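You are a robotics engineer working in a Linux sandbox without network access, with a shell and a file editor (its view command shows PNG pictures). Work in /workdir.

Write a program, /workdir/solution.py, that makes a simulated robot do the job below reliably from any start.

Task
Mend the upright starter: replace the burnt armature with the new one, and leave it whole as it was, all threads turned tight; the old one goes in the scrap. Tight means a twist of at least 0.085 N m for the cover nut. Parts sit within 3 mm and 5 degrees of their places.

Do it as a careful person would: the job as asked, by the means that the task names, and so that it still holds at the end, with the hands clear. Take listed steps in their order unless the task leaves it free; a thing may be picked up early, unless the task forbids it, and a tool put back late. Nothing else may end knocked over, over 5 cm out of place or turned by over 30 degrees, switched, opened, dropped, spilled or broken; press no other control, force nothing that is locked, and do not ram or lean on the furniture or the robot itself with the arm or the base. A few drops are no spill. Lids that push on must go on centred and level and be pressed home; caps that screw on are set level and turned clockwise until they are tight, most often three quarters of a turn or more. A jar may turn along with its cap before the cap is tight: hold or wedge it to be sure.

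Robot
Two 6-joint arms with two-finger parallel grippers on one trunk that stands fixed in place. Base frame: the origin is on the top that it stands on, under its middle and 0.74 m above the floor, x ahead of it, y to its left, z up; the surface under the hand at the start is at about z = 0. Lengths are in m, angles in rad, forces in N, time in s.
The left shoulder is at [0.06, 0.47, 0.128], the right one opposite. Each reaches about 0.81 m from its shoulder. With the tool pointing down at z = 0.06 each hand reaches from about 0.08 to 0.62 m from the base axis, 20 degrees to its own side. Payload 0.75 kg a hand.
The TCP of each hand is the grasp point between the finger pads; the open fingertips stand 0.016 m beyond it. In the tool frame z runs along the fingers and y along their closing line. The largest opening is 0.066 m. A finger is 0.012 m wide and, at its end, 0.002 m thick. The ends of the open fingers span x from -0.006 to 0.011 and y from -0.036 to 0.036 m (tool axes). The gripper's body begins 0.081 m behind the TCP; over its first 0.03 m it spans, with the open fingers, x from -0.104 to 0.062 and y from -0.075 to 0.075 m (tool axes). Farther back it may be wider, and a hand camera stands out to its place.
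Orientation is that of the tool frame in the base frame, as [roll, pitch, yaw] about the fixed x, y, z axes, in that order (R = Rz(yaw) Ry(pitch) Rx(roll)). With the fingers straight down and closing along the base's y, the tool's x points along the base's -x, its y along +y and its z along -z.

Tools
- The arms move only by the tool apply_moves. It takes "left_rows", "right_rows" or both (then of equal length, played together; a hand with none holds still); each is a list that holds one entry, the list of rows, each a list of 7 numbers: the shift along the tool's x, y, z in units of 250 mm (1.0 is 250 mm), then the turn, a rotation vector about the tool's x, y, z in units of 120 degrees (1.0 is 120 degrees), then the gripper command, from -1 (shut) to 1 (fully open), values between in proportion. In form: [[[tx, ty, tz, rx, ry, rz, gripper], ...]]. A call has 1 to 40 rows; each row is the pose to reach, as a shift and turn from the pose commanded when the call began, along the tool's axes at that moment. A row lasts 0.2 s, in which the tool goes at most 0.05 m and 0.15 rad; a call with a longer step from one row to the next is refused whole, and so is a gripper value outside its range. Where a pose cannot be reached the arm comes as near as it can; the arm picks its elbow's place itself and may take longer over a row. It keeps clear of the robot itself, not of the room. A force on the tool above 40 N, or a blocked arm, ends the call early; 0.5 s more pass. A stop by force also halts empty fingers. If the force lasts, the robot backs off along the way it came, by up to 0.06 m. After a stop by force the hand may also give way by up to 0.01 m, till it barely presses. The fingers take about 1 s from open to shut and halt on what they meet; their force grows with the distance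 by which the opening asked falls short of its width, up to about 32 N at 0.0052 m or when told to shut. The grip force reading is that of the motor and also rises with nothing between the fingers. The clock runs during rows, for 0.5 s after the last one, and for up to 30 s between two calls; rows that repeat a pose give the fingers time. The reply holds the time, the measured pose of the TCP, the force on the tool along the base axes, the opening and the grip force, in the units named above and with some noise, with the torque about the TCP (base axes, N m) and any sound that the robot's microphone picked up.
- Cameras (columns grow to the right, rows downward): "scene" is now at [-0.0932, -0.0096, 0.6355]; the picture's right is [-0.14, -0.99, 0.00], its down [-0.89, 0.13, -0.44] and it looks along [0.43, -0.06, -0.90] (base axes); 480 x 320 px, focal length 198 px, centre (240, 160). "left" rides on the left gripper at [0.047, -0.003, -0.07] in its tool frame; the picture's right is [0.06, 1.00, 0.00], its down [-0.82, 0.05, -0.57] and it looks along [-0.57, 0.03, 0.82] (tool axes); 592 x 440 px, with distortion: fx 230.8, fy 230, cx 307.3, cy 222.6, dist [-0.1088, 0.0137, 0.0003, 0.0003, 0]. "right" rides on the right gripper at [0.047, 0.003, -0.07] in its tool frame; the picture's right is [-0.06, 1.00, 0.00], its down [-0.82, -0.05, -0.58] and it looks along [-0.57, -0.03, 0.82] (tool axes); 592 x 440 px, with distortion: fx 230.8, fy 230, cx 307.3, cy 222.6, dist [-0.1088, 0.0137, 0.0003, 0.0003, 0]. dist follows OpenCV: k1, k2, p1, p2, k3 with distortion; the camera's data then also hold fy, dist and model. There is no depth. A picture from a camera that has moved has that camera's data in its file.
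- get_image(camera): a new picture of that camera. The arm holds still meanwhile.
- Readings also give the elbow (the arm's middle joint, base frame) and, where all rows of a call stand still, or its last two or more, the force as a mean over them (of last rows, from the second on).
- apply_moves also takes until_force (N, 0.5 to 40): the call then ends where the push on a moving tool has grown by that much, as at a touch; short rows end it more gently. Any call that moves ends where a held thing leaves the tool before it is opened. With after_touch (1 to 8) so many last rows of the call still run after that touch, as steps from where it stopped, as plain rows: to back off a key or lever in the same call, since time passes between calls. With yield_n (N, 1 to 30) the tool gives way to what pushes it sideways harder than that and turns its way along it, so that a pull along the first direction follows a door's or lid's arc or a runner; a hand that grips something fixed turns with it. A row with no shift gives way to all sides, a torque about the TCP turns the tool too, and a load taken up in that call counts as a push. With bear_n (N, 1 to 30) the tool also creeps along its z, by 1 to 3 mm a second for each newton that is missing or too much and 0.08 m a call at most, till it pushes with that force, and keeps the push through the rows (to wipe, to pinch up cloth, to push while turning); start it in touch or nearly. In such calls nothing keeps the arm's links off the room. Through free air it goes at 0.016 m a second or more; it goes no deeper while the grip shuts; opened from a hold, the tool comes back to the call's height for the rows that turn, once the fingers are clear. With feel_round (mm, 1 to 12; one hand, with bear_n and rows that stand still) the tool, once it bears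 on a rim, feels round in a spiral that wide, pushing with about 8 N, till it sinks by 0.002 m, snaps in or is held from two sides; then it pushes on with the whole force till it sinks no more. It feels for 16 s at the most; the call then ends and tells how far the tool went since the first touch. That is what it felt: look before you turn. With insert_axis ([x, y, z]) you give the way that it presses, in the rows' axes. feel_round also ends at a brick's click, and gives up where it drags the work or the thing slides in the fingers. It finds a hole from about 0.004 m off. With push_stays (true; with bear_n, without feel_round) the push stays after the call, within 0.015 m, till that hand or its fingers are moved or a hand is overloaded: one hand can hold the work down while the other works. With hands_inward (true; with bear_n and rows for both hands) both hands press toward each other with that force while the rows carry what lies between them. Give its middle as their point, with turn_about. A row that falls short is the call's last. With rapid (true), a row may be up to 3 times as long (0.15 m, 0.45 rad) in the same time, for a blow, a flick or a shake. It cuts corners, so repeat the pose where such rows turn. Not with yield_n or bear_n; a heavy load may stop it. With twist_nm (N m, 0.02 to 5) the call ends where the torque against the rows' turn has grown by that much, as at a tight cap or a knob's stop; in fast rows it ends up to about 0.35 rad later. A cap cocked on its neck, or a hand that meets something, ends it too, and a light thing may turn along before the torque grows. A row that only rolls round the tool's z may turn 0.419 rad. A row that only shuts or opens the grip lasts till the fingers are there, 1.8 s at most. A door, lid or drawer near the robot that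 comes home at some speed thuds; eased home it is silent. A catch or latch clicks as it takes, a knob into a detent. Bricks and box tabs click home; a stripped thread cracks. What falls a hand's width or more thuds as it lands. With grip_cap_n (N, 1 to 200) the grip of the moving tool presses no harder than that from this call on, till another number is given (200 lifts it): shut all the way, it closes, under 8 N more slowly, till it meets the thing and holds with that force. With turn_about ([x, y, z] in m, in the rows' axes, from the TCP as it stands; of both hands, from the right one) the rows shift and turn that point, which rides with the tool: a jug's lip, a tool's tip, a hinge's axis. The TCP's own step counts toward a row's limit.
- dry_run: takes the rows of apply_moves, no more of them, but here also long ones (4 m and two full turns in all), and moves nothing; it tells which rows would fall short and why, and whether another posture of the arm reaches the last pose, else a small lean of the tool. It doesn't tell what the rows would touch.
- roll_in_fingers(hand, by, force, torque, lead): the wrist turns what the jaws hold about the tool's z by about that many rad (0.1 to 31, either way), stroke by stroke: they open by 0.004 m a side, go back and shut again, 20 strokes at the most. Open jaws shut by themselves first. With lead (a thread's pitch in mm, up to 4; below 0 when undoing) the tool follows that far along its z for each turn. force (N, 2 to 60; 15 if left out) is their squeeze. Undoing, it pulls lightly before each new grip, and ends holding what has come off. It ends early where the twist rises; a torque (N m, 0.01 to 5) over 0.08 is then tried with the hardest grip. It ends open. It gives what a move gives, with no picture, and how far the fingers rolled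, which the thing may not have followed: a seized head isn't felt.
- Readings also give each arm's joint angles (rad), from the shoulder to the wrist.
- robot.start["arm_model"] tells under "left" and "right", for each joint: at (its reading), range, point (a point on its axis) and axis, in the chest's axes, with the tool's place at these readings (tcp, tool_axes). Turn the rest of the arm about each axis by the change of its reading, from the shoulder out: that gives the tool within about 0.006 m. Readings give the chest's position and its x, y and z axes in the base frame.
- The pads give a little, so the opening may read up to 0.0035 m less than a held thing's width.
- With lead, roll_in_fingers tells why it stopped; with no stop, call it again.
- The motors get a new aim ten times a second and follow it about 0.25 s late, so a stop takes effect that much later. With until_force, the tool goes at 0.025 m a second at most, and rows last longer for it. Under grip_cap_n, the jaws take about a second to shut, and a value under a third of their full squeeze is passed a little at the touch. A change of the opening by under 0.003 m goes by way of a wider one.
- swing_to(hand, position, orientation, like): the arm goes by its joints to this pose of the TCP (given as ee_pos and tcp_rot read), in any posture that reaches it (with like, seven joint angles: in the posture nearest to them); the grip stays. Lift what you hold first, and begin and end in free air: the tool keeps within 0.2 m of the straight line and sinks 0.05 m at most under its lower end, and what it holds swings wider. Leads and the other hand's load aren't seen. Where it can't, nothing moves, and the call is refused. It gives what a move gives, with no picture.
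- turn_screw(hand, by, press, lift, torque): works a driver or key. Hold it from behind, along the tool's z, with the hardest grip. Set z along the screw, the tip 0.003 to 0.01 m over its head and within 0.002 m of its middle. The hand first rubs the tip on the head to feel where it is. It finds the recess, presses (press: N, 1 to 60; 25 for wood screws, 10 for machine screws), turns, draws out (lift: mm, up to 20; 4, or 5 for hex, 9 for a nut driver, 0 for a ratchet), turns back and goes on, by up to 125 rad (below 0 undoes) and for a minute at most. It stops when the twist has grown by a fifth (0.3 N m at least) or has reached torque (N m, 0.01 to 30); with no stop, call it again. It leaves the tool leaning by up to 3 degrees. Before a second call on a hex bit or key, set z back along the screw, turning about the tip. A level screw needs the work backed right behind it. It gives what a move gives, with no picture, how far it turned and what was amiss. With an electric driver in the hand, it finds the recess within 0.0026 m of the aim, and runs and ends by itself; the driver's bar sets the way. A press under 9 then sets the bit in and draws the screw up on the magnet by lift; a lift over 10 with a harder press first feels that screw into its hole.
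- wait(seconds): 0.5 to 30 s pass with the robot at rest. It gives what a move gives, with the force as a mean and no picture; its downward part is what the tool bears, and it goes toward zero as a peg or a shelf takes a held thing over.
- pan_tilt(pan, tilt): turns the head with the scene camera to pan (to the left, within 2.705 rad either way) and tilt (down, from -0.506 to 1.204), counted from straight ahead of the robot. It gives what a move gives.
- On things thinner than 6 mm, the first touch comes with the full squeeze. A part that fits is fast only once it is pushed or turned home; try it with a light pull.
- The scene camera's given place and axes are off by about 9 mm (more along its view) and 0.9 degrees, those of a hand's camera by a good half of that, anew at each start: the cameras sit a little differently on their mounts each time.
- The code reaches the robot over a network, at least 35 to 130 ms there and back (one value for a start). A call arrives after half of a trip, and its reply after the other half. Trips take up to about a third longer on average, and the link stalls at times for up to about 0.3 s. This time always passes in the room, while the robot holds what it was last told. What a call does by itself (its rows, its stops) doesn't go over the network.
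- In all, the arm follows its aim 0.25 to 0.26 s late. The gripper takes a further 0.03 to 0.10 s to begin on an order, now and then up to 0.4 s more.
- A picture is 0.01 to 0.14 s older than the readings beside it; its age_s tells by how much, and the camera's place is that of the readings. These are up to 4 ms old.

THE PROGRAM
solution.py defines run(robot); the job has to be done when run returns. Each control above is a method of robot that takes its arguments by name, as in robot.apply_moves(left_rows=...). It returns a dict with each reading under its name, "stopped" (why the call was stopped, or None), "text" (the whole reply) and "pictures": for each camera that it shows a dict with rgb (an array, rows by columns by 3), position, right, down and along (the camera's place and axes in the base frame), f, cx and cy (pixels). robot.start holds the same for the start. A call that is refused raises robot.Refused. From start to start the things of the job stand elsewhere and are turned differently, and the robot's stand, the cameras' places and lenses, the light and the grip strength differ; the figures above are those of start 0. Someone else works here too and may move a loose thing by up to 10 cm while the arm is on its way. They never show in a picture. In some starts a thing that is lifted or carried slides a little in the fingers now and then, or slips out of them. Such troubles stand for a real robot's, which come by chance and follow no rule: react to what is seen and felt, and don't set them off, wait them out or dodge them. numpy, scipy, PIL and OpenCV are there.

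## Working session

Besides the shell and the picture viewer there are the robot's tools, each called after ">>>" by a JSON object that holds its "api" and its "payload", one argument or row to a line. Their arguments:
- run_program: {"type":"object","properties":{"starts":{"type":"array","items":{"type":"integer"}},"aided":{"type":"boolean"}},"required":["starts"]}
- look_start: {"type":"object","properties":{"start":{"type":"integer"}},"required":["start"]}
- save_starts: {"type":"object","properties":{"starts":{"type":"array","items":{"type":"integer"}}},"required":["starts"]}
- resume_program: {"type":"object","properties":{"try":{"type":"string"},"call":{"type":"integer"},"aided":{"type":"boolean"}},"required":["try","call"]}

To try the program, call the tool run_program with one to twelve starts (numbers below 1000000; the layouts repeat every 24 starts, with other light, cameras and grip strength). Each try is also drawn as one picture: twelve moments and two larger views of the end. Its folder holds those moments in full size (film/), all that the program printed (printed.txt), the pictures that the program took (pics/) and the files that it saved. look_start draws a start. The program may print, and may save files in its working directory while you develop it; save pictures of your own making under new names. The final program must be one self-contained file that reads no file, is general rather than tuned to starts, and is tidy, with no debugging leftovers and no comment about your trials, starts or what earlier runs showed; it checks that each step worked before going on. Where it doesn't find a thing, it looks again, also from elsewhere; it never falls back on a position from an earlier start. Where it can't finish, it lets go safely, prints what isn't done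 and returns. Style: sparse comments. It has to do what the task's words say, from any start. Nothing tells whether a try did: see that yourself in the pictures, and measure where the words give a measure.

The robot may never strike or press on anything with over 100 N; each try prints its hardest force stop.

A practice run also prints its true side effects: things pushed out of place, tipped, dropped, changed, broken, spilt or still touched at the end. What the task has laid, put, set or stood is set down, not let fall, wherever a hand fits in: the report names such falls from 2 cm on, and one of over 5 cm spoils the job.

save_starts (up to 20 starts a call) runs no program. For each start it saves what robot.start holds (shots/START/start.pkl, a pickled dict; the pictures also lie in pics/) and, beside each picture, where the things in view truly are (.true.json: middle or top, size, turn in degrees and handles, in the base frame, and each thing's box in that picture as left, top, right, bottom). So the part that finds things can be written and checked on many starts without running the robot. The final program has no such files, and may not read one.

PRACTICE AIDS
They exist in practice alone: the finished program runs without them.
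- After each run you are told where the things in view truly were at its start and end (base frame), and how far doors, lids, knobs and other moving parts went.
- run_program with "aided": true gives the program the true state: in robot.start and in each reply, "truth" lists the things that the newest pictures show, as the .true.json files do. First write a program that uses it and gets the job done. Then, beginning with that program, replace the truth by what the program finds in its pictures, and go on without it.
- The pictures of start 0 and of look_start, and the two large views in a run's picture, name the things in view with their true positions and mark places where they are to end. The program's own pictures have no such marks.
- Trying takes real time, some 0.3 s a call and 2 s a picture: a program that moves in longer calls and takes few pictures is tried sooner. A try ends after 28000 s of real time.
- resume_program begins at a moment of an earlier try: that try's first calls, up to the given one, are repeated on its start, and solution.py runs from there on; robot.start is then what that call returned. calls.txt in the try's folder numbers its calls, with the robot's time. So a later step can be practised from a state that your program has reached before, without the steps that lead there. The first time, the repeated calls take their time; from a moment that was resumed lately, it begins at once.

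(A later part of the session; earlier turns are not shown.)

View /workdir/tmp/a.png

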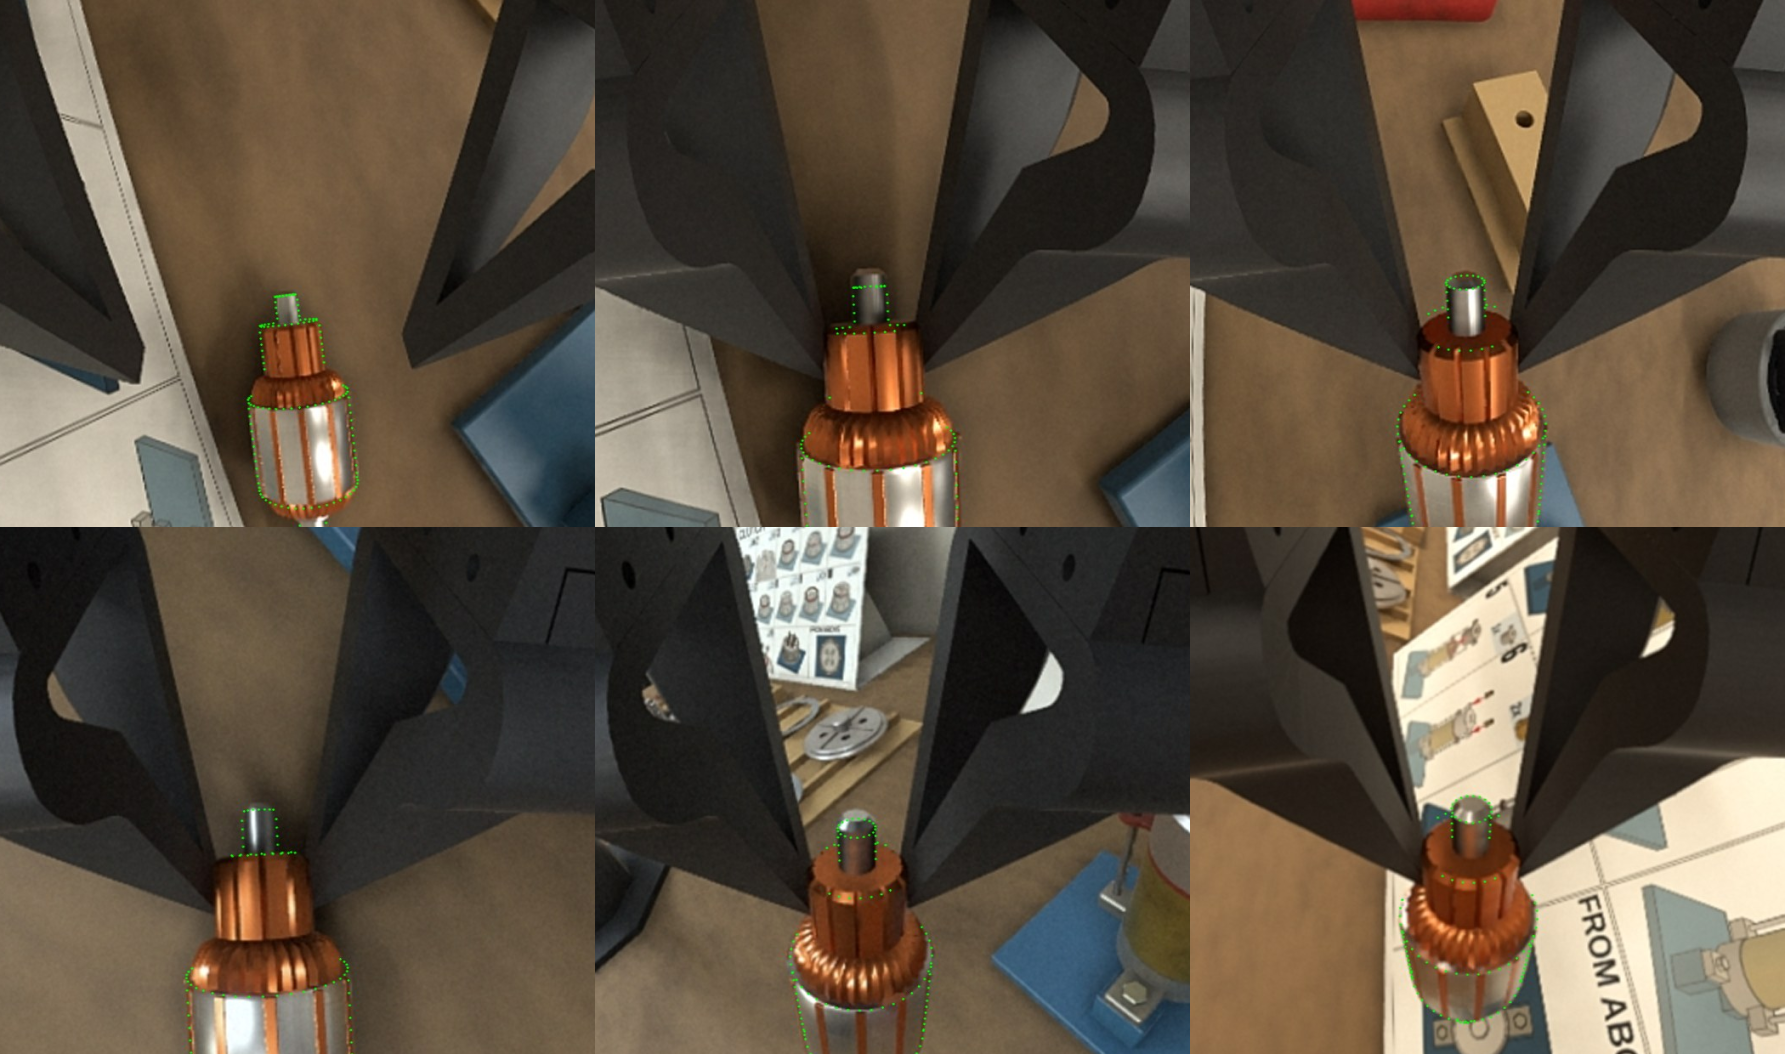

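```bash
cd /workdir/src; ls -la; wc -l *.py; cat mk.sh; cat a_base.py b_shape.py
```

```text
total 188
drwxr-xr-x  2 agent agent  4096 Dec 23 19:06 .
drwxr-xr-x 10 agent agent  4096 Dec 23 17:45 ..
-rw-r--r--  1 agent agent  2169 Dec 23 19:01 a_base.py
-rw-r--r--  1 agent agent  9215 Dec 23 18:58 b_shape.py
-rw-r--r--  1 agent agent 10948 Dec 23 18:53 c_view.py
-rw-r--r--  1 agent agent 12357 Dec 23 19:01 d_arm.py
-rw-r--r--  1 agent agent  3347 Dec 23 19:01 dev.py
-rw-r--r--  1 agent agent  7045 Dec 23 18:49 dev_job.py
-rw-r--r--  1 agent agent  1401 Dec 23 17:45 e1.py
-rw-r--r--  1 agent agent  1233 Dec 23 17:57 e2.py
-rw-r--r--  1 agent agent  1811 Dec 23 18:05 e3.py
-rw-r--r--  1 agent agent  2082 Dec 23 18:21 e4.py
-rw-r--r--  1 agent agent  3291 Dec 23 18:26 e5.py
-rw-r--r--  1 agent agent  2491 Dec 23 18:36 e6.py
-rw-r--r--  1 agent agent  1930 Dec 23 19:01 e7.py
-rw-r--r--  1 agent agent  5898 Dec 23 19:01 e_room.py
-rw-r--r--  1 agent agent  8301 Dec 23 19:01 f_job.py
-rwxr-xr-x  1 agent agent   185 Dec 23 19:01 mk.sh
-rw-r--r--  1 agent agent  7045 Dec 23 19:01 old_dev_job.py
-rw-r--r--  1 agent agent   256 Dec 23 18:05 st.py
-rw-r--r--  1 agent agent  6749 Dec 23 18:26 state.py
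-rw-r--r--  1 agent agent  1009 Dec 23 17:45 t0.py
-rw-r--r--  1 agent agent  1309 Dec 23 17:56 t1.py
-rw-r--r--  1 agent agent   882 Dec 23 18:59 t10.py
-rw-r--r--  1 agent agent   720 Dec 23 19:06 t11.py
-rw-r--r--  1 agent agent  1647 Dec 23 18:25 t2.py
-rw-r--r--  1 agent agent  1049 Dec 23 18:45 t3.py
-rw-r--r--  1 agent agent  1532 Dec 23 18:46 t4.py
-rw-r--r--  1 agent agent  1130 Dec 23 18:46 t5.py
-rw-r--r--  1 agent agent  1112 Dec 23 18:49 t6.py
-rw-r--r--  1 agent agent  1411 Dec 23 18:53 t7.py
-rw-r--r--  1 agent agent   659 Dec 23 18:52 t8.py
-rw-r--r--  1 agent agent  1867 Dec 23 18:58 t9.py
-rw-r--r--  1 agent agent  1509 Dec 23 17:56 util.py
   100 a_base.py
   235 b_shape.py
   211 c_view.py
   256 d_arm.py
    48 dev.py
   110 dev_job.py
    17 e1.py
    20 e2.py
    27 e3.py
    25 e4.py
    32 e5.py
    29 e6.py
    25 e7.py
   118 e_room.py
   161 f_job.py
   110 old_dev_job.py
     4 st.py
     1 state.py
    16 t0.py
    26 t1.py
    15 t10.py
    16 t11.py
    20 t2.py
    21 t3.py
    22 t4.py
    15 t5.py
    17 t6.py
    17 t7.py
     9 t8.py
    29 t9.py
    25 util.py
  1777 total
#!/bin/bash
cd /workdir/src; cat a_base.py b_shape.py c_view.py d_arm.py e_room.py f_job.py $(ls g_job.py 2>/dev/null) dev.py "$@" > ../solution.py; python -m py_compile ../solution.py
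"""Replace the burnt armature of the upright starter.

Poses are 4x4 matrices in the base frame; shapes are drawn in millimetres.
"""
import cv2
import numpy as np
from scipy.linalg import block_diag
from scipy.spatial.transform import Rotation

MM = 0.001
DEG = np.pi / 180
X, Y, Z = np.eye(3)
DOWN = np.diag([-1.0, 1.0, -1.0])


class Trouble(Exception):
    """A step did not work."""


# ---------------------------------------------------------------- geometry

def rot(v):
    return cv2.Rodrigues(np.array(v, float))[0]


def rotvec(R):
    return Rotation.from_matrix(R).as_rotvec()


def pose(t=(0, 0, 0), R=np.eye(3)):
    T = np.eye(4)
    T[:3, :3], T[:3, 3] = R, t
    return T


def inv(T):
    return pose(-T[:3, :3].T @ T[:3, 3], T[:3, :3].T)


def apply(T, points):
    return np.asarray(points) @ T[:3, :3].T + T[:3, 3]


def nudge(T, d):
    """T shifted by d[:3] and turned about its origin by d[3:], in the outer frame."""
    return pose(T[:3, 3] + d[:3], rot(d[3:]) @ T[:3, :3])


def gap(A, B):
    """The nudge that takes A to B."""
    return np.r_[B[:3, 3] - A[:3, 3], rotvec(B[:3, :3] @ A[:3, :3].T)]


def raised(T, height):
    return pose(height * Z) @ T


def spin(angle):
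    return pose(R=rot(angle * Z))


def heading(v):
    return np.arctan2(v[1], v[0])


def wrap(angle, period=2 * np.pi):
    return (angle + period / 2) % period - period / 2


def norm(v):
    return np.linalg.norm(v, axis=-1)


def root(covariance):
    values, vectors = np.linalg.eigh(covariance)
    return vectors * np.sqrt(np.maximum(values, 1e-14))


def spread(shift, turn):
    """Covariance of a nudge from its standard deviations."""
    return np.diag(np.r_[np.ones(3) * shift, np.ones(3) * turn] ** 2)


def turned(covariance, R):
    B = block_diag(R, R)
    return B @ covariance @ B.T


def pivoted(covariance, lever):
    """Covariance of a nudge about a point, as seen at another that lies lever from it."""
    B = np.eye(6)
    B[:3, 3:] = np.cross(np.eye(3), lever).T
    return B @ covariance @ B.T


def flat(T):
    """The nearest pose that stands level on the table."""
    return pose(T[:3, 3] * [1, 1, 0]) @ spin(heading(T[:3, 0]))


# ---------------------------------------------------------------- shapes

class Shape:
    """Convex solids that hide things, edges to be matched and patches of colour."""

    def __init__(self, *parts):
        self.solids, self.edges, self.sides, self.patches = [], [], [], []
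        for shape, T in parts:
            R, t = T[:3, :3], T[:3, 3]
            self.solids += [(N @ R.T, d + N @ R.T @ t) for N, d in shape.solids]
            self.edges += [(apply(T, P), D @ R.T) for P, D in shape.edges]
            self.sides += [(apply(T, P), R @ axis, r) for P, axis, r in shape.sides]
            self.patches += [(apply(T, P), colour, w) for P, colour, w in shape.patches]

    def ring(self, r, z, x=0, y=0):
        n = int(12 + 1.8 * r)
        a = (np.arange(n) + 0.5) * 2 * np.pi / n
        radial = np.c_[np.cos(a), np.sin(a), 0 * a]
        self.edges.append(((r * radial + [x, y, z]) * MM, np.cross(Z, radial)))

    def line(self, a, b, pitch=6):
        a, b = np.array(a, float), np.array(b, float)
        n = max(2, int(norm(b - a) / pitch))
        t = np.arange(1, n + 1)[:, None] / (n + 1)
        self.edges.append(((a + t * (b - a)) * MM, np.tile((b - a) / norm(b - a), (n, 1))))

    def cylinder(self, r, z0, z1, x=0, y=0, r1=None, edges="bts", pitch=4):
        """edges: which of the bottom rim, top rim and sides show."""
        r1 = r if r1 is None else r1
        a = np.arange(20) * np.pi / 10
        N = np.c_[np.cos(a), np.sin(a), np.full(20, (r - r1) / (z1 - z0))]
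        d = np.r_[N @ [x, y, z0] + 0.985 * r - 0.15, z1 - 0.2, -z0 - 0.2]
        self.solids.append((np.vstack([N, Z, -Z]), d * MM))
        if "b" in edges:
            self.ring(r, z0, x, y)
        if "t" in edges:
            self.ring(r1, z1, x, y)
        if "s" in edges:
            z = np.linspace(z0, z1, max(2, int((z1 - z0) / pitch)) + 2)[1:-1]
            self.sides.append((np.c_[0 * z + x, 0 * z + y, z] * MM, Z, r * MM))

    def prism(self, corners, z0, z1, edges="bts", pitch=6):
        corners = np.array(corners, float)
        following = np.roll(corners, -1, 0)
        N = np.cross(np.c_[following - corners, np.zeros(len(corners))], Z)
        N /= norm(N)[:, None]
        d = np.r_[(N[:, :2] * corners).sum(1), z1, -z0] - 0.2
        self.solids.append((np.vstack([N, Z, -Z]), d * MM))
        for a, b in zip(corners, following):
            for key, ends in (("b", ([*a, z0], [*b, z0])), ("t", ([*a, z1], [*b, z1])),
                              ("s", ([*a, z0], [*a, z1]))):
                if key in edges:
                    self.line(*ends, pitch)

    def box(self, xs, ys, z0, z1, **options):
        (x0, x1), (y0, y1) = sorted(xs), sorted(ys)
        self.prism([(x0, y0), (x1, y0), (x1, y1), (x0, y1)], z0, z1, **options)

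    def patch(self, colour, points, weight=1.0):
        self.patches.append((np.array(points, float).reshape(-1, 3) * MM, colour, weight))

    def points(self):
        return np.vstack([part[0] for part in self.edges + self.sides])

    def size(self):
        return norm(self.points()).max()

    def outline(self, eye):
        """Points on all edges, with their directions, for an eye at this place."""
        edges = list(self.edges)
        for P, axis, r in self.sides:
            out = eye - P[0]
            out = out - axis * (out @ axis)
            cos = min(r / norm(out), 1)
            out /= norm(out)
            for sign in (-1, 1):
                radial = cos * out + sign * np.sqrt(1 - cos * cos) * np.cross(axis, out)
                edges.append((P + r * radial, np.tile(axis, (len(P), 1))))
        return np.vstack([e[0] for e in edges]), np.vstack([e[1] for e in edges])

    def hides(self, eye, points):
        hidden = np.zeros(len(points), bool)
        rays = points - eye
        for N, d in self.solids:
            rate = rays @ N.T
            t = (d - N @ eye) / np.where(abs(rate) < 1e-12, 1e-12, rate)
            hidden |= np.where(rate < 0, t, 0).max(1) < np.where(rate >= 0, t, 1).min(1).clip(max=1)
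        return hidden


def lattice(xs, ys, zs):
    return np.stack(np.meshgrid(xs, ys, zs), -1).reshape(-1, 3)


def circle(r, z, n=12, x=0):
    a = np.arange(n) * 2 * np.pi / n
    return np.c_[x + r * np.cos(a), r * np.sin(a), np.full(n, z)]


STUD_X, STUD_TOP = 35, 157
PLATE_Z, COVER_Z, NUT_Z, ARMATURE_Z = 114, 117, 145, 28


def housing_shape():
    s = Shape()
    s.box((-75, 75), (-58, 58), 0, 10.5, edges="bt")
    s.cylinder(26, 35, 57.5, edges="bs")
    s.cylinder(26, 57.5, PLATE_Z)
    for k in (-1, 1):
        s.cylinder(2.4, 56, STUD_TOP, x=k * STUD_X, edges="s", pitch=5)
        s.box((-9.7, 9.7), (k * 20, k * 50), 34, 44)
        s.box((-11.3, 11.3), (k * 29, k * 52), 10.5, 34)
        s.box((k * 20, k * 41.6), (-6.4, 6.4), 46, 56)
    grid = lattice(np.arange(-98, 99, 7), np.arange(-80.5, 81, 7), 10.6)
    inside = (abs(grid[:, 0]) < 75) & (abs(grid[:, 1]) < 58)
    s.patch("blue", grid[inside], 0.3)
    s.patch("blue", grid[~inside], -0.3)
    return s


def plate_shape():
    s = Shape()
    s.cylinder(26, 0, 3, edges="bt")
    s.ring(12.5, 3)
    for k in (-1, 1):
        s.box((-5, 5), (k * 13, k * 21.4), 3, 12, edges="t", pitch=2.5)
        s.cylinder(6.8, 0, 3, x=k * STUD_X, edges="bt")
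        s.box((k * 24, k * 31), (-4.9, 4.9), 0, 3, edges="t")
    return s


def cover_shape():
    s = Shape()
    s.cylinder(26, 0, 26)
    s.cylinder(26, 26, 28, r1=24, edges="t")
    s.cylinder(9, 28, 32.5)
    s.cylinder(9, 32.5, 34, r1=7.5, edges="t")
    for k in (-1, 1):
        s.cylinder(7, 20, 28, x=k * STUD_X)
        s.box((k * 24, k * 31), (-5.5, 5.5), 20, 28, edges="bt")
    return s


def nut_shape(flats=True):
    s = Shape()
    s.cylinder(7, 0, 1.3, edges="b")
    if flats:
        s.prism(circle(6.35, 0, 6)[:, :2], 1.3, 14, edges="t", pitch=1.2)
    else:
        s.cylinder(5.9, 1.3, 14, edges="")
    s.ring(2.7, 14)
    s.patch("brass", circle(4.6, 14), 1.5)
    return s


def armature_shape(new):
    s = Shape()
    s.cylinder(4.8, 0, 14, pitch=3)
    s.cylinder(5, 14, 32, edges="s", pitch=3)
    s.cylinder(8, 32, 34, edges="b")
    s.cylinder(13, 34, 43.5, r1=17.5, edges="")
    s.cylinder(18.3, 43.5, 77.5, pitch=3)
    s.cylinder(17.5, 77.5, 86, r1=12.5, edges="")
    s.cylinder(10.9, 86, 104, edges="ts", pitch=2.5)
    s.cylinder(4, 104, 114, edges="ts", pitch=2.5)
    s.patch("grey", lattice(0, 0, [5, 11, 17, 23, 29, 109]), 0.7)
    s.patch("grey", lattice(0, [-19, 19], [5, 15, 25]), -0.5)
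    s.patch("grey", lattice(0, [-30, 30], [45, 60, 75]), -0.5)
    if new:
        s.patch("grey", lattice([0, -7], [-7, 7], [50, 60, 70]), 0.5)
        s.patch("copper", lattice([0, -5], [-5, 5], [82, 88, 94, 100]), 0.8)
        s.patch("copper", lattice(-5, [-8, 0, 8], 39), 0.4)
    return s


def block_shape():
    s = Shape()
    s.box((-62, 62), (-22, 22), 4, 40, edges="t", pitch=4)
    s.box((-62, 62), (-36, 36), 0, 4, edges="t", pitch=4)
    for k in (-1, 1):
        s.ring(5.5, 40, k * 32)
    s.patch("pale", lattice([-55, -45, -18, -6, 6, 18, 45, 55], [-15, 0, 15], 40), 1)
    s.patch("pale", lattice(np.arange(-54, 55, 12), [-60, 60], 20), -0.5)
    s.patch("pale", lattice([-78, 78], [-15, 0, 15], 20), -0.5)
    return s


def tray_shape():
    s = Shape()
    s.box((-80, 80), (-55, 55), 0, 4, edges="")
    for k in (-1, 1):
        s.box((-80, 80), (k * 51, k * 55), 0, 35, edges="")
        s.box((k * 76, k * 80), (-55, 55), 0, 35, edges="")
        s.line((-72, k * 55, 35), (72, k * 55, 35), 4)
        s.line((k * 80, -47, 35), (k * 80, 47, 35), 4)
    grid = lattice(np.arange(-104, 105, 16), np.arange(-77, 78, 14), 30)
    inside = (abs(grid[:, 0]) < 80) & (abs(grid[:, 1]) < 55)
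    s.patch("red", grid[inside], 0.5)
    s.patch("red", grid[~inside], -0.5)
    return s


def leaflet_shape():
    """Its foot is the y axis, and it leans back toward x."""
    s = Shape()
    face, back = np.array([-265, 0, 134]) / 297, np.array([265, 0, 59]) / 271.5
    s.solids.append((np.array([face, back, Y, -Y, -Z, Z]), np.array([0, 188.4, 210, 210, 0, 265]) * MM))
    corners = np.array([(1, -210, 2), (1, 210, 2), (135, 210, 267), (135, -210, 267)]) + face
    for a, b in zip(corners, np.roll(corners, -1, 0)):
        s.line(a, b, 12)
    y, up = lattice(np.arange(-234, 235, 26), np.arange(-39, 200, 26), 0)[:, :2].T
    grid, inside = np.c_[up.clip(0) * 0.45 + up.clip(max=0), y, up.clip(0) * 0.89], (abs(y) < 210) & (up > 0)
    s.patch("white", grid[inside], 0.4)
    s.patch("table", grid[~inside & (up < 80)], 0.6)
    return s


def finger_shape(opening):
    s = Shape()
    for k in (-1, 1):
        def at(x, y, z):
            return x, k * (y + opening / 2 / MM), z
        s.line(at(-3.4, 0.45, 11), at(-22.8, 5.9, -42), 3.5)
        s.line(at(7, 0, 16.65), at(-1.5, -0.15, 16.35), 1.5)
        s.line(at(9.4, 1.4, 13.8), at(14.4, 11.8, -10.6), 2.5)
    return s


HOUSING, PLATE, COVER = housing_shape(), plate_shape(), cover_shape()
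NUT, ROUND_NUT = nut_shape(), nut_shape(flats=False)
NEW, BURNT = armature_shape(new=True), armature_shape(new=False)
BLOCK, TRAY, LEAFLET = block_shape(), tray_shape(), leaflet_shape()
UPRIGHT, LYING = np.eye(4), pose((-0.057, 0, 0.0183), rot(90 * DEG * Y))
```

```bash
cd /workdir/src; cat c_view.py d_arm.py
```

```text
# ---------------------------------------------------------------- pictures

class Picture:
    def __init__(self, data):
        self.rgb = np.ascontiguousarray(data["rgb"])
        self.size = np.array(self.rgb.shape[1::-1])
        self.f = np.array([data["f"], data.get("fy", data["f"])])
        self.centre = np.array([data["cx"], data["cy"]])
        self.dist = np.array(data.get("dist", np.zeros(5)), float)
        u, _, v = np.linalg.svd(np.array([data["right"], data["down"], data["along"]]).T)
        self.camera = pose(data["position"], u @ v)
        r, g, b = self.rgb.astype(np.float32).transpose(2, 0, 1)
        self.tones = cv2.GaussianBlur(np.dstack([0.3 * r + 0.59 * g + 0.11 * b, b - r, g - (r + b) / 2]), (0, 0), 0.6)
        self.blocked = np.zeros(self.rgb.shape[:2], np.uint8)
        self.blockers = Shape()
        self.maps = {}

    def project(self, P):
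        depth = np.maximum(P[..., 2], 1e-3)
        x, y = (P[..., 0] / depth).clip(-2.5, 2.5), (P[..., 1] / depth).clip(-2.5, 2.5)
        k1, k2, p1, p2, k3 = self.dist
        r = x * x + y * y
        d = 1 + r * (k1 + r * (k2 + r * k3))
        return np.stack([x * d + 2 * p1 * x * y + p2 * (r + 2 * x * x),
                         y * d + p1 * (r + 2 * y * y) + 2 * p2 * x * y], -1) * self.f + self.centre

    def block_fingers(self, mount, opening):
        hull = np.array([(-3, -0.6, 17.5), (10, -0.6, 17.5), (-3, 3, 17.5), (10, 3, 17.5), (-25, 5.5, -45),
                         (-25, 25, -45), (15.5, 13.5, -12), (21, 26, -45), (21, 5.5, -45)]) * MM
        for k in (-1, 1):
            ends = apply(inv(mount), (hull + opening / 2 * Y) * [1, k, 1])
            cv2.fillConvexPoly(self.blocked, cv2.convexHull(self.project(ends).astype(np.int32)), 1)
        self.blocked = cv2.dilate(self.blocked, np.ones((7, 7), np.uint8))

    def shows(self, P):
        uv = self.project(P)
        u, v = uv.clip(0, self.size - 1).round().astype(int).T
        inside = ((uv > 4) & (uv < self.size - 5)).all(1) & (P[:, 2] > 0.02)
        return inside & (self.blocked[v, u] == 0) & ~self.blockers.hides(np.zeros(3), P)

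    def contour(self, shape, T):
        """Visible edge points of a shape at T (camera frame), their pixels and normals."""
        eye = inv(T)[:3, 3]
        P, D = shape.outline(eye)
        Q = apply(T, P)
        uv = self.project(Q)
        along = self.project(apply(T, P + 1e-4 * D)) - uv
        length = norm(along)
        ok = self.shows(Q) & (length * Q[:, 2] > 0.25e-4 * self.f[0])
        ok[ok] = ~shape.hides(eye, P[ok])
        return Q[ok], uv[ok], along[ok, ::-1] * [1, -1] / length[ok, None]

    def slopes(self, P, origin, normals):
        """Pixels along the normals per unit of nudge about origin."""
        uv = self.project(P)
        g = np.stack([((self.project(P + 1e-5 * e) - uv) * normals).sum(1) for e in (X, Y, Z)], 1) / 1e-5
        return np.c_[g, np.cross(P - origin, g)]

    def ridges(self, uv, normals, reach):
        """Offsets and strengths of the edges that cross each normal."""
        s = np.arange(-reach - 1, reach + 1.01, 0.5)
        profile = 0
        for k in (-1, 0, 1):
            at = (uv + k * normals[:, ::-1] * [-1, 1])[:, None] + s[:, None] * normals[:, None]
            profile = profile + cv2.remap(self.tones, at.astype(np.float32), None, cv2.INTER_CUBIC,
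                                          borderMode=cv2.BORDER_REPLICATE) / 3
        m = norm(profile[:, 2:] - profile[:, :-2])
        a, b, c = m[:, :-2], m[:, 1:-1], m[:, 2:]
        peak = (b >= c) & (b > a)
        offset = s[2:-2] + 0.25 * (a - c) / np.minimum(a - 2 * b + c, -1e-6) * peak
        return offset, peak * ((b - 2.5) / 10).clip(0, 2) ** 0.7

    def colour(self, name):
        """How far each pixel is of this colour, from -1 to 1. The table sets the white balance."""
        if "tint" not in self.maps:
            r, g, b = np.log(cv2.GaussianBlur(self.rgb, (0, 0), 0.8).astype(np.float32) + 8).transpose(2, 0, 1)
            tint = np.dstack([r - g, g - b, g])
            wood = (abs(r - b - 0.6) < 0.3) & (abs(r - g - 0.72 * (g - b)) < 0.15) & (g > 4)
            table = np.median(tint[wood], axis=0) if wood.mean() > 0.03 else np.float32([0.23, 0.33, 4.7])
            self.maps["tint"] = tint - table
        if name not in self.maps:
            u, v, light = self.maps["tint"].transpose(2, 0, 1)
            least = np.minimum
            value = {"blue": lambda: -0.75 - u - v,
                     "grey": lambda: 0.37 - abs(u + v + 0.47),
                     "white": lambda: least(-0.25 - u - v, light - 0.1),
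                     "pale": lambda: least(0.25 - abs(u + v), light - 0.2),
                     "red": lambda: u - v - 0.55,
                     "copper": lambda: least(u + v - 0.12, 0.35 - abs(u - v - 0.08)),
                     "brass": lambda: least(v - 0.27, 0.32 - u),
                     "table": lambda: least(0.17 - np.hypot(u, v), 0.55 - abs(light + 0.2))}[name]()
            self.maps[name] = (5 * value).clip(-1, 1) * (1 - self.blocked)
        return self.maps[name]

    def sample(self, image, P):
        uv = self.project(P).astype(np.float32)
        rows = uv.reshape(-1, *uv.shape[-2:])
        return np.vstack([cv2.remap(image, rows[i:i + 30000], None, cv2.INTER_LINEAR)
                          for i in range(0, len(rows), 30000)]).reshape(uv.shape[:-1])

    def colours(self, shape, T):
        """The patches of a shape at T that show: points, colour map and weight."""
        eye, found = inv(T)[:3, 3], []
        for P, colour, weight in shape.patches:
            nearer = P + 0.02 * (eye - P) / norm(eye - P)[:, None]
            P = apply(T, P[~shape.hides(eye, nearer)])
            P = P[~self.blockers.hides(np.zeros(3), P)]
            if len(P):
                found.append((P, self.colour(colour), weight))
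        return found

    def likeness(self, shape, T):
        """How well the colours fit, from -1 to 1."""
        terms = [(self.sample(image, P[self.shows(P)]), w) for P, image, w in self.colours(shape, T) if self.shows(P).any()]
        return sum(w * v.sum() for v, w in terms) / max(sum(abs(w) * len(v) for v, w in terms), 1)

    def edge_maps(self):
        """Edge strength for eight directions of the normal."""
        if "edges" not in self.maps:
            gx, gy = (cv2.Sobel(self.tones, cv2.CV_32F, *d, scale=1 / 8) for d in ((1, 0), (0, 1)))
            m = np.stack([norm(gx * np.cos(a) + gy * np.sin(a)) for a in np.arange(8, dtype=np.float32) * np.pi / 8])
            whole = np.sqrt(m[0] ** 2 + m[4] ** 2) + 1e-3
            self.maps["edges"] = ((m / whole) ** 6 - 0.25) * whole / (whole + 6) * (1 - self.blocked)
        return self.maps["edges"]


def seek(picture, shape, T, covariance, tries=300):
    """Coarse search for a shape near T (camera frame), by edges and colours."""
    L = root(covariance)
    rng = np.random.default_rng(0)
    mean, scatter = np.zeros(6), np.eye(6)
    for _ in range(14):
        here = nudge(T, L @ mean)
        P, _, normals = picture.contour(shape, here)
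        if len(P) < 6:
            break
        reach = np.sqrt(np.mean(norm(picture.slopes(P, here[:3, 3], normals) @ L @ root(scatter)) ** 2))
        bins = np.round(heading(normals.T) * 8 / np.pi).astype(int) % 8
        terms = [(P[bins == k], picture.edge_maps()[k], 2.0) for k in set(bins)]
        terms += picture.colours(shape, here)
        ys = mean + rng.standard_normal((tries, 6)) @ root(scatter).T
        ds = ys @ L.T
        Rs = Rotation.from_rotvec(ds[:, 3:]).as_matrix()
        score = -0.5 * (ys ** 2).sum(1)
        for Q, image, weight in terms:
            if len(Q):
                local = apply(inv(here), Q) @ T[:3, :3].T
                soft = cv2.GaussianBlur(image, (0, 0), float(np.clip(0.3 * reach, 0.6, 6)))
                moved = local @ Rs.transpose(0, 2, 1) + (T[:3, 3] + ds[:, :3])[:, None]
                score += weight * picture.sample(soft, moved).sum(1)
        best = ys[np.argsort(-score)[:tries // 10]]
        mean, scatter = best.mean(0), 1.3 * np.cov(best.T) + 0.15 * scatter
        if reach < 1:
            break
    return nudge(T, L @ mean)


def refine(picture, shape, T, covariance, start=None, widths=(2.5, 1.8, 1.2, 0.8, 0.6)):
    """Fit a shape's edges. Gives pose, covariance and how well they match, from 0 to 1."""
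    L = root(covariance)
    y = np.zeros(6) if start is None else np.linalg.solve(L, gap(T, start))
    H, share = np.eye(6), 0.0
    for width in widths:
        here = nudge(T, L @ y)
        P, uv, normals = picture.contour(shape, here)
        if len(P) < 6:
            return T, covariance, 0.0
        J = picture.slopes(P, here[:3, 3], normals) @ L
        offset, strength = picture.ridges(uv, normals, np.ceil(2.5 * width + 1))
        y0 = y
        for _ in range(4):
            miss = offset - (J @ (y - y0))[:, None]
            p = strength * np.exp(-0.5 * (miss / width) ** 2)
            total = p.sum(1) + 0.25
            weight = p.sum(1) / total / max(width, 0.9) ** 2
            H = np.eye(6) + J.T @ (weight[:, None] * J)
            y = y + np.linalg.solve(H, J.T @ ((p * miss).sum(1) / total / max(width, 0.9) ** 2) - y)
        share = np.mean((strength.clip(0, 1) * np.exp(-0.5 * (miss / 0.6) ** 2)).max(1))
    return nudge(T, L @ y), L @ np.linalg.inv(H) @ L.T, share




def match(picture, shape, T, covariance, wide=True):
    """Fit a shape near T, all in the base frame. Gives its pose and how well the edges match."""
    view = inv(picture.camera)
    T, covariance = view @ T, turned(covariance, view[:3, :3])
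    found, _, share = refine(picture, shape, T, covariance, seek(picture, shape, T, covariance) if wide else None)
    return picture.camera @ found, share


def hunt(picture, shape, rests, places, slack, yaws=np.arange(24) * 15 * DEG, tries=4):
    """Search places on the table for a shape in any of its rests. Gives a score, the pose and the rest."""
    view, guesses = inv(picture.camera), []
    for rest in rests:
        for yaw in yaws:
            T, score = spin(yaw) @ rest, 0
            for P, colour, weight in shape.patches:
                every = len(P) // 40 + 1
                Q = apply(view, places)[:, None] + apply(T, P[::every]) @ view[:3, :3].T
                score = score + every * weight * picture.sample(picture.colour(colour), Q).sum(1)
            guesses += [(score[i], pose(places[i]) @ T, rest) for i in np.argsort(-score)[:3]]
    guesses.sort(key=lambda guess: -guess[0])
    best = (-1, None, None)
    for _ in range(tries):
        if guesses:
            _, T, rest = guesses[0]
            guesses = [g for g in guesses if norm(gap(T, g[1]) * [50, 50, 50, 2, 2, 2]) > 1]
            T, share = match(picture, shape, T, spread([0.006, 0.006, slack], [0.5 * DEG, 0.5 * DEG, 10 * DEG]))
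            best = max(best, ((share + picture.likeness(shape, view @ T)) / 2, T, rest), key=lambda b: b[0])
    return best
# ---------------------------------------------------------------- arms

LOW = np.array([-3.054, -1.815, 0.45, -3.054, 0.2, -3.054]) + 0.04
HIGH = np.array([3.054, 1.221, 3.106, 3.054, 2.199, 3.054]) - 0.04
UPPER, FORE, HAND = np.array([0.05955, 0, 0.3]), 0.3, 0.19974
OPEN, TIP = 0.066, 0.016
SAG = np.array([0, 0.0044, 0.0048, 0.02, 0.02, 0.02])
PARK = np.array([0.1, -0.3, 1.4, 0, 1.9, 0])
MOUNTS = {"left": pose((0.04725, -0.0028, -0.0701), rot(np.array([-28.10, -26.46, 83.65]) * DEG)),
          "right": pose((0.04725, 0.00285, -0.0701), rot(np.array([-26.87, -28.54, 90.21]) * DEG))}

# What the readings don't tell of an arm, as standard deviations: joint zeros, camera mount,
# shoulder's place, bending under its weight, and what is left at the present posture.
ERRORS = np.r_[[0.9 * DEG] * 3, [3 * DEG] * 3, [5.5 * MM] * 3, [0.6 * DEG] * 3, [3 * MM] * 3,
               0.0004, 0.005, [0.4 * MM] * 3, [0.1 * DEG] * 3]
ZEROS, MOUNT, SHOULDER, BENDING, LOCAL = slice(0, 6), slice(6, 12), slice(12, 15), slice(15, 17), slice(17, 23)


class Belief:
    """Kalman filter over the starter's place and the errors of both arms."""

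    def __init__(self):
        self.x = np.zeros(3 + 2 * len(ERRORS))
        self.P = np.diag(np.r_[1, 1, 1, ERRORS, ERRORS] ** 2)

    def starter(self):
        return pose((self.x[0], self.x[1], 0), rot(self.x[2] * Z))

    def place_starter(self, T, shift, turn):
        self.x[:3] = T[0, 3], T[1, 3], heading(T[:3, 0])
        self.P[:3], self.P[:, :3] = 0, 0
        self.P[:3, :3] = np.diag([shift, shift, turn]) ** 2

    def linearise(self, predict, states):
        T = predict()
        H = np.zeros((6, len(self.x)))
        for i in states:
            self.x[i] += 1e-5
            H[:, i] = gap(T, predict()) / 1e-5
            self.x[i] -= 1e-5
        return T, H

    def learn(self, H, prior, innovation, posterior):
        K = self.P @ H.T @ np.linalg.inv(prior)
        self.x += K @ innovation
        self.P -= K @ (prior - posterior) @ K.T


class Arm:
    def __init__(self, job, side):
        self.job, self.side = job, side
        self.sign = -1 if side == "left" else 1
        self.shoulder = np.array([0.06, -0.47 * self.sign, 0.128])
        self.states = 3 + np.arange(len(ERRORS)) + len(ERRORS) * (side == "right")
        self.q, self.load = None, 0.0
        self.read(job.robot.start)
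        self.command = self.chain(self.q)[0]
        self.grip = OPEN
        self.held, self.hold = None, None
        # Each joint stops short of its command by bias +- band, after the way it came.
        self.friction = np.array([np.zeros(6), [7, 10, 9, 2.5, 2, 6]]).T * 1e-3
        self.doubt = np.tile(np.diag([4e-3, 2e-3]) ** 2, (6, 1, 1))

    def chain(self, q):
        """Nominal tool pose, Jacobian and the torques of the arm's weight."""
        R, p, up = np.eye(3), self.shoulder, self.sign * Z
        axes, points = np.zeros((2, 6, 3))
        for j, (axis, link) in enumerate(((up, 0 * Z), (Y, UPPER), (Y, FORE * Z), (up, 0 * Z), (Y, 0 * Z), (up, HAND * Z))):
            axes[j], points[j] = R @ axis, p
            R = R @ rot(q[j] * axis)
            p = p + R @ link
        weight = np.zeros(6)
        for mass, at, n in ((0.8, 0.2 * points[1] + 0.8 * points[2], 2), (0.75, 0.45 * points[2] + 0.55 * points[3], 3),
                            (0.85, points[3] + R @ [-0.005, 0, 0.075], 5)):
            lever = at - points[:n]
            weight[:n] += 9.81 * mass * (axes[:n, 1] * lever[:, 0] - axes[:n, 0] * lever[:, 1])
        return pose(p, R), np.vstack([np.cross(axes, p - points).T, axes.T]), weight

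    def nominal_joints(self, T):
        d = T[:3, 3] - HAND * T[:3, 2] - self.shoulder
        upper, slant = norm(UPPER), np.arctan2(UPPER[0], UPPER[2])
        bend = np.arccos(np.clip((d @ d - upper ** 2 - FORE ** 2) / (2 * upper * FORE), -1, 1))
        q2 = np.arctan2(norm(d[:2]), d[2]) - np.arctan2(FORE * np.sin(bend), upper + FORE * np.cos(bend)) - slant
        W = (rot(heading(d) * Z) @ rot((q2 + bend + slant) * Y)).T @ T[:3, :3]
        return np.array([self.sign * heading(d), q2, bend + slant, self.sign * heading(W[:, 2]),
                         np.arccos(W[2, 2].clip(-1, 1)), self.sign * np.arctan2(W[2, 1], -W[2, 0])])

    def tool(self, q=None):
        """Where the tool truly is at these readings."""
        q = self.q if q is None else q
        e = self.job.belief.x[self.states]
        return nudge(pose(e[SHOULDER]) @ self.chain(q + self.unread(q))[0], e[LOCAL])

    def unread(self, q):
        e, (_, J, weight) = self.job.belief.x[self.states], self.chain(q)
        return e[ZEROS] + (e[BENDING] + [0.0004, 0.007]).repeat(3) * (weight - self.load * J[2])

    def mount(self):
        return nudge(MOUNTS[self.side], self.job.belief.x[self.states[MOUNT]])

    def joints(self, T):
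        """The readings at which the tool is truly at T."""
        e = self.job.belief.x[self.states]
        q = self.nominal_joints(pose(-e[SHOULDER]) @ nudge(T, -e[LOCAL]))
        return wrap(q - self.unread(q))

    def reaches(self, *poses, margin=0.0):
        qs = np.array([self.joints(T) for T in poses])
        return (qs > LOW + margin).all() and (qs < HIGH - margin).all() and (abs(np.diff(qs, axis=0)) < 2.5).all()

    def read(self, reply):
        get = lambda key: np.array(reply[f"{self.side}_{key}"], float)
        q = np.delete(get("joint angles"), 2)
        T, J, _ = self.chain(q)
        told = pose(get("ee_pos"), Rotation.from_euler("xyz", get("tcp_rot")).as_matrix())
        w = np.array([3, 3, 3, 1, 1, 1])
        A = w[:, None] * J
        q += np.linalg.solve(A.T @ A + np.eye(6), A.T @ (w * gap(T, told)))
        if self.q is not None:
            belief, local = self.job.belief, self.states[LOCAL]
            keep = np.exp(-norm((q - self.q) * [1, 1, 1, 1, 1, 0.3]) / 0.6)
            belief.x[local] *= keep
            belief.P[local] *= keep
            belief.P[:, local] *= keep
            belief.P[local, local] += (1 - keep ** 2) * ERRORS[LOCAL] ** 2
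        self.q, self.opening, self.twist = q, float(get("opening")), get("torque")[2]

    def bias(self, q):
        _, J, weight = self.chain(q)
        return self.friction[:, 0] - np.array([0, 0.003, 0, 0, 0, 0]) * (weight - 5.5) + self.load * SAG * J[2]

    def sync(self, q=None):
        """Give the arm an absolute command, which later rows count from."""
        q = self.q if q is None else q
        q = q + self.bias(q)
        self.command = self.chain(q)[0]
        self.job.call("swing_to", hand=self.side, position=self.command[:3, 3].tolist(),
                      orientation=Rotation.from_matrix(self.command[:3, :3]).as_euler("xyz").tolist(),
                      like=np.insert(q, 2, 0).tolist())

    def send(self, commands, **options):
        """Play commanded joint angles, one to a row. Gives why it was stopped, if it was."""
        poses = []
        for q in commands:
            last, T = poses[-1] if poses else self.command, self.chain(q)[0]
            d = gap(last, T)
            n = int(max(norm(d[:3]) / 0.049, norm(d[3:]) / 0.147)) + 1
            poses += [nudge(last, d * (i + 1) / n) for i in range(n)]
        while poses:
            rows = []
            for T in poses[:40]:
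                d = gap(np.eye(4), inv(self.command) @ T)
                if norm(d[3:]) > 2.05:
                    break
                rows.append([*(d[:3] / 0.25).tolist(), *(d[3:] / (120 * DEG)).tolist(), 2 * self.grip / OPEN - 1])
            reply = self.job.call("apply_moves", **{f"{self.side}_rows": [rows]}, **options)
            self.command, poses = poses[len(rows) - 1], poses[len(rows):]
            if reply["stopped"]:
                self.sync()
                return reply["stopped"]

    def follow(self, path, free=True, relax=True, **options):
        """Take the joints along a path, leading each by its friction."""
        start, at = self.q, self.q.copy()
        way, run = np.zeros(6), np.zeros(6)
        commands = []
        for q in path:
            moving = abs(q - at) > 0.0005
            new = np.where(moving, np.sign(q - at), way)
            run = np.where(new == way, run, 0) + abs(q - at) * moving
            way, at = new, np.where(moving, q, at)
            commands.append(at + self.bias(at) + way * self.friction[:, 1])
        commands += [commands[-1]] * 2 + [at + self.bias(at)] * relax
        stopped = self.send(commands, **options)
        self.job.note(self, start, at, way, run, commands[-2], free)
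        if free and not stopped:
            self.adapt(at - self.q, way, run, norm((at - start)[:5]))
        return stopped

    def adapt(self, short, way, run, distance):
        for j in np.flatnonzero(way):
            self.doubt[j] += np.diag([3e-3, 1e-3]) ** 2 * min(distance + 0.03, 1)
            h = np.array([1, way[j]])
            noise = 1e-3 + 2e-3 * min(run[j] / 0.2, 1)
            gain = self.doubt[j] @ h / (h @ self.doubt[j] @ h + noise ** 2)
            self.friction[j] += gain * np.clip(short[j], -0.008, 0.008)
            self.friction[j, 1] = self.friction[j, 1].clip(0.0005, 0.025)
            self.doubt[j] -= np.outer(gain, h @ self.doubt[j])

    def line(self, A, B, step):
        d = gap(A, B)
        n = int(max(norm(d[:3]) / step, norm(d[3:]) / min(0.12, 10 * step))) + 1
        poses = [nudge(A, d * (i + 1) / n) for i in range(n)]
        if not self.reaches(A, *poses, margin=-0.03):
            raise Trouble(f"the {self.side} arm doesn't reach")
        return [self.joints(T) for T in poses]

    def glide(self, T, step=0.01, **options):
        """Move the tool along a straight line."""
        return self.follow(self.line(self.tool(), T, step), **options)

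    def arc(self, a, b):
        """Joint angles from a to b, easing in and out."""
        poses = [self.chain(a + (b - a) * t)[0] for t in np.linspace(0, 1, 9)]
        steps = np.array([gap(A, B) for A, B in zip(poses, poses[1:])])
        n = int(8 * max(norm(steps[:, :3]).max() / 0.04, norm(steps[:, 3:]).max() / 0.125)) + 1
        t = np.cumsum([0.3, 0.7] + [1] * (n - 1) + [0.6, 0.25, 0.1])
        return [a + (b - a) * k for k in t / t[-1]]

    def swing(self, *stops):
        stops = [self.q, *stops]
        return self.follow([q for a, b in zip(stops, stops[1:]) if norm(b - a) > 1e-4 for q in self.arc(a, b)])

    def settle(self, T, point=(0, 0, TIP), within=0.3 * MM, height=1 * MM):
        """Bring the tool to T, and this point of it within a fine tolerance."""
        goal = apply(T, point)
        for _ in range(8):
            now = self.tool()
            miss, twist = goal - apply(now, point), gap(now, T)[3:]
            if abs(miss[2]) > height or norm(miss[:2]) > 2.5 * MM or norm(twist) > 1.2 * DEG:
                self.follow([self.joints(T)])
            elif norm(miss[:2]) > within or abs(twist[2]) > 0.5 * DEG:
                J = self.chain(self.q)[1][:, 3:]
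                A = np.vstack([(J[:3] + np.cross(J[3:].T, now[:3, :3] @ point).T)[:2], J[5] * 0.05])
                step = np.linalg.solve(A.T @ A + 1e-5 * np.eye(3), A.T @ np.r_[miss[:2], twist[2] * 0.05])
                self.follow([self.q + np.r_[0, 0, 0, step]])
            else:
                return True
        return False

    def roll(self, angle, step=0.4, **options):
        """Turn the last joint alone, clockwise as the tool sees it."""
        n = int(abs(angle) / step) + 1
        rows = [[0, 0, 0, 0, 0, angle * min(i + 1, n) / n / (120 * DEG), 2 * self.grip / OPEN - 1] for i in range(n + 1)]
        reply = self.job.call("apply_moves", **{f"{self.side}_rows": [rows]}, **options)
        self.command = self.command @ spin(angle)
        if reply["stopped"]:
            self.sync()
        return reply["stopped"]

    def fingers(self, opening, force=200):
        self.grip = float(opening)
        self.command_still(grip_cap_n=force)

    def command_still(self, rows=2, **options):
        self.job.call("apply_moves", **{f"{self.side}_rows": [[[0] * 6 + [2 * self.grip / OPEN - 1]] * rows]}, **options)

    def look(self):
        picture = self.job.picture(self.side)
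        picture.camera = self.tool() @ self.mount()
        picture.block_fingers(self.mount(), self.opening)
        if self.held:
            picture.blockers = Shape((self.held.shape, inv(self.mount()) @ self.hold))
        return picture
```

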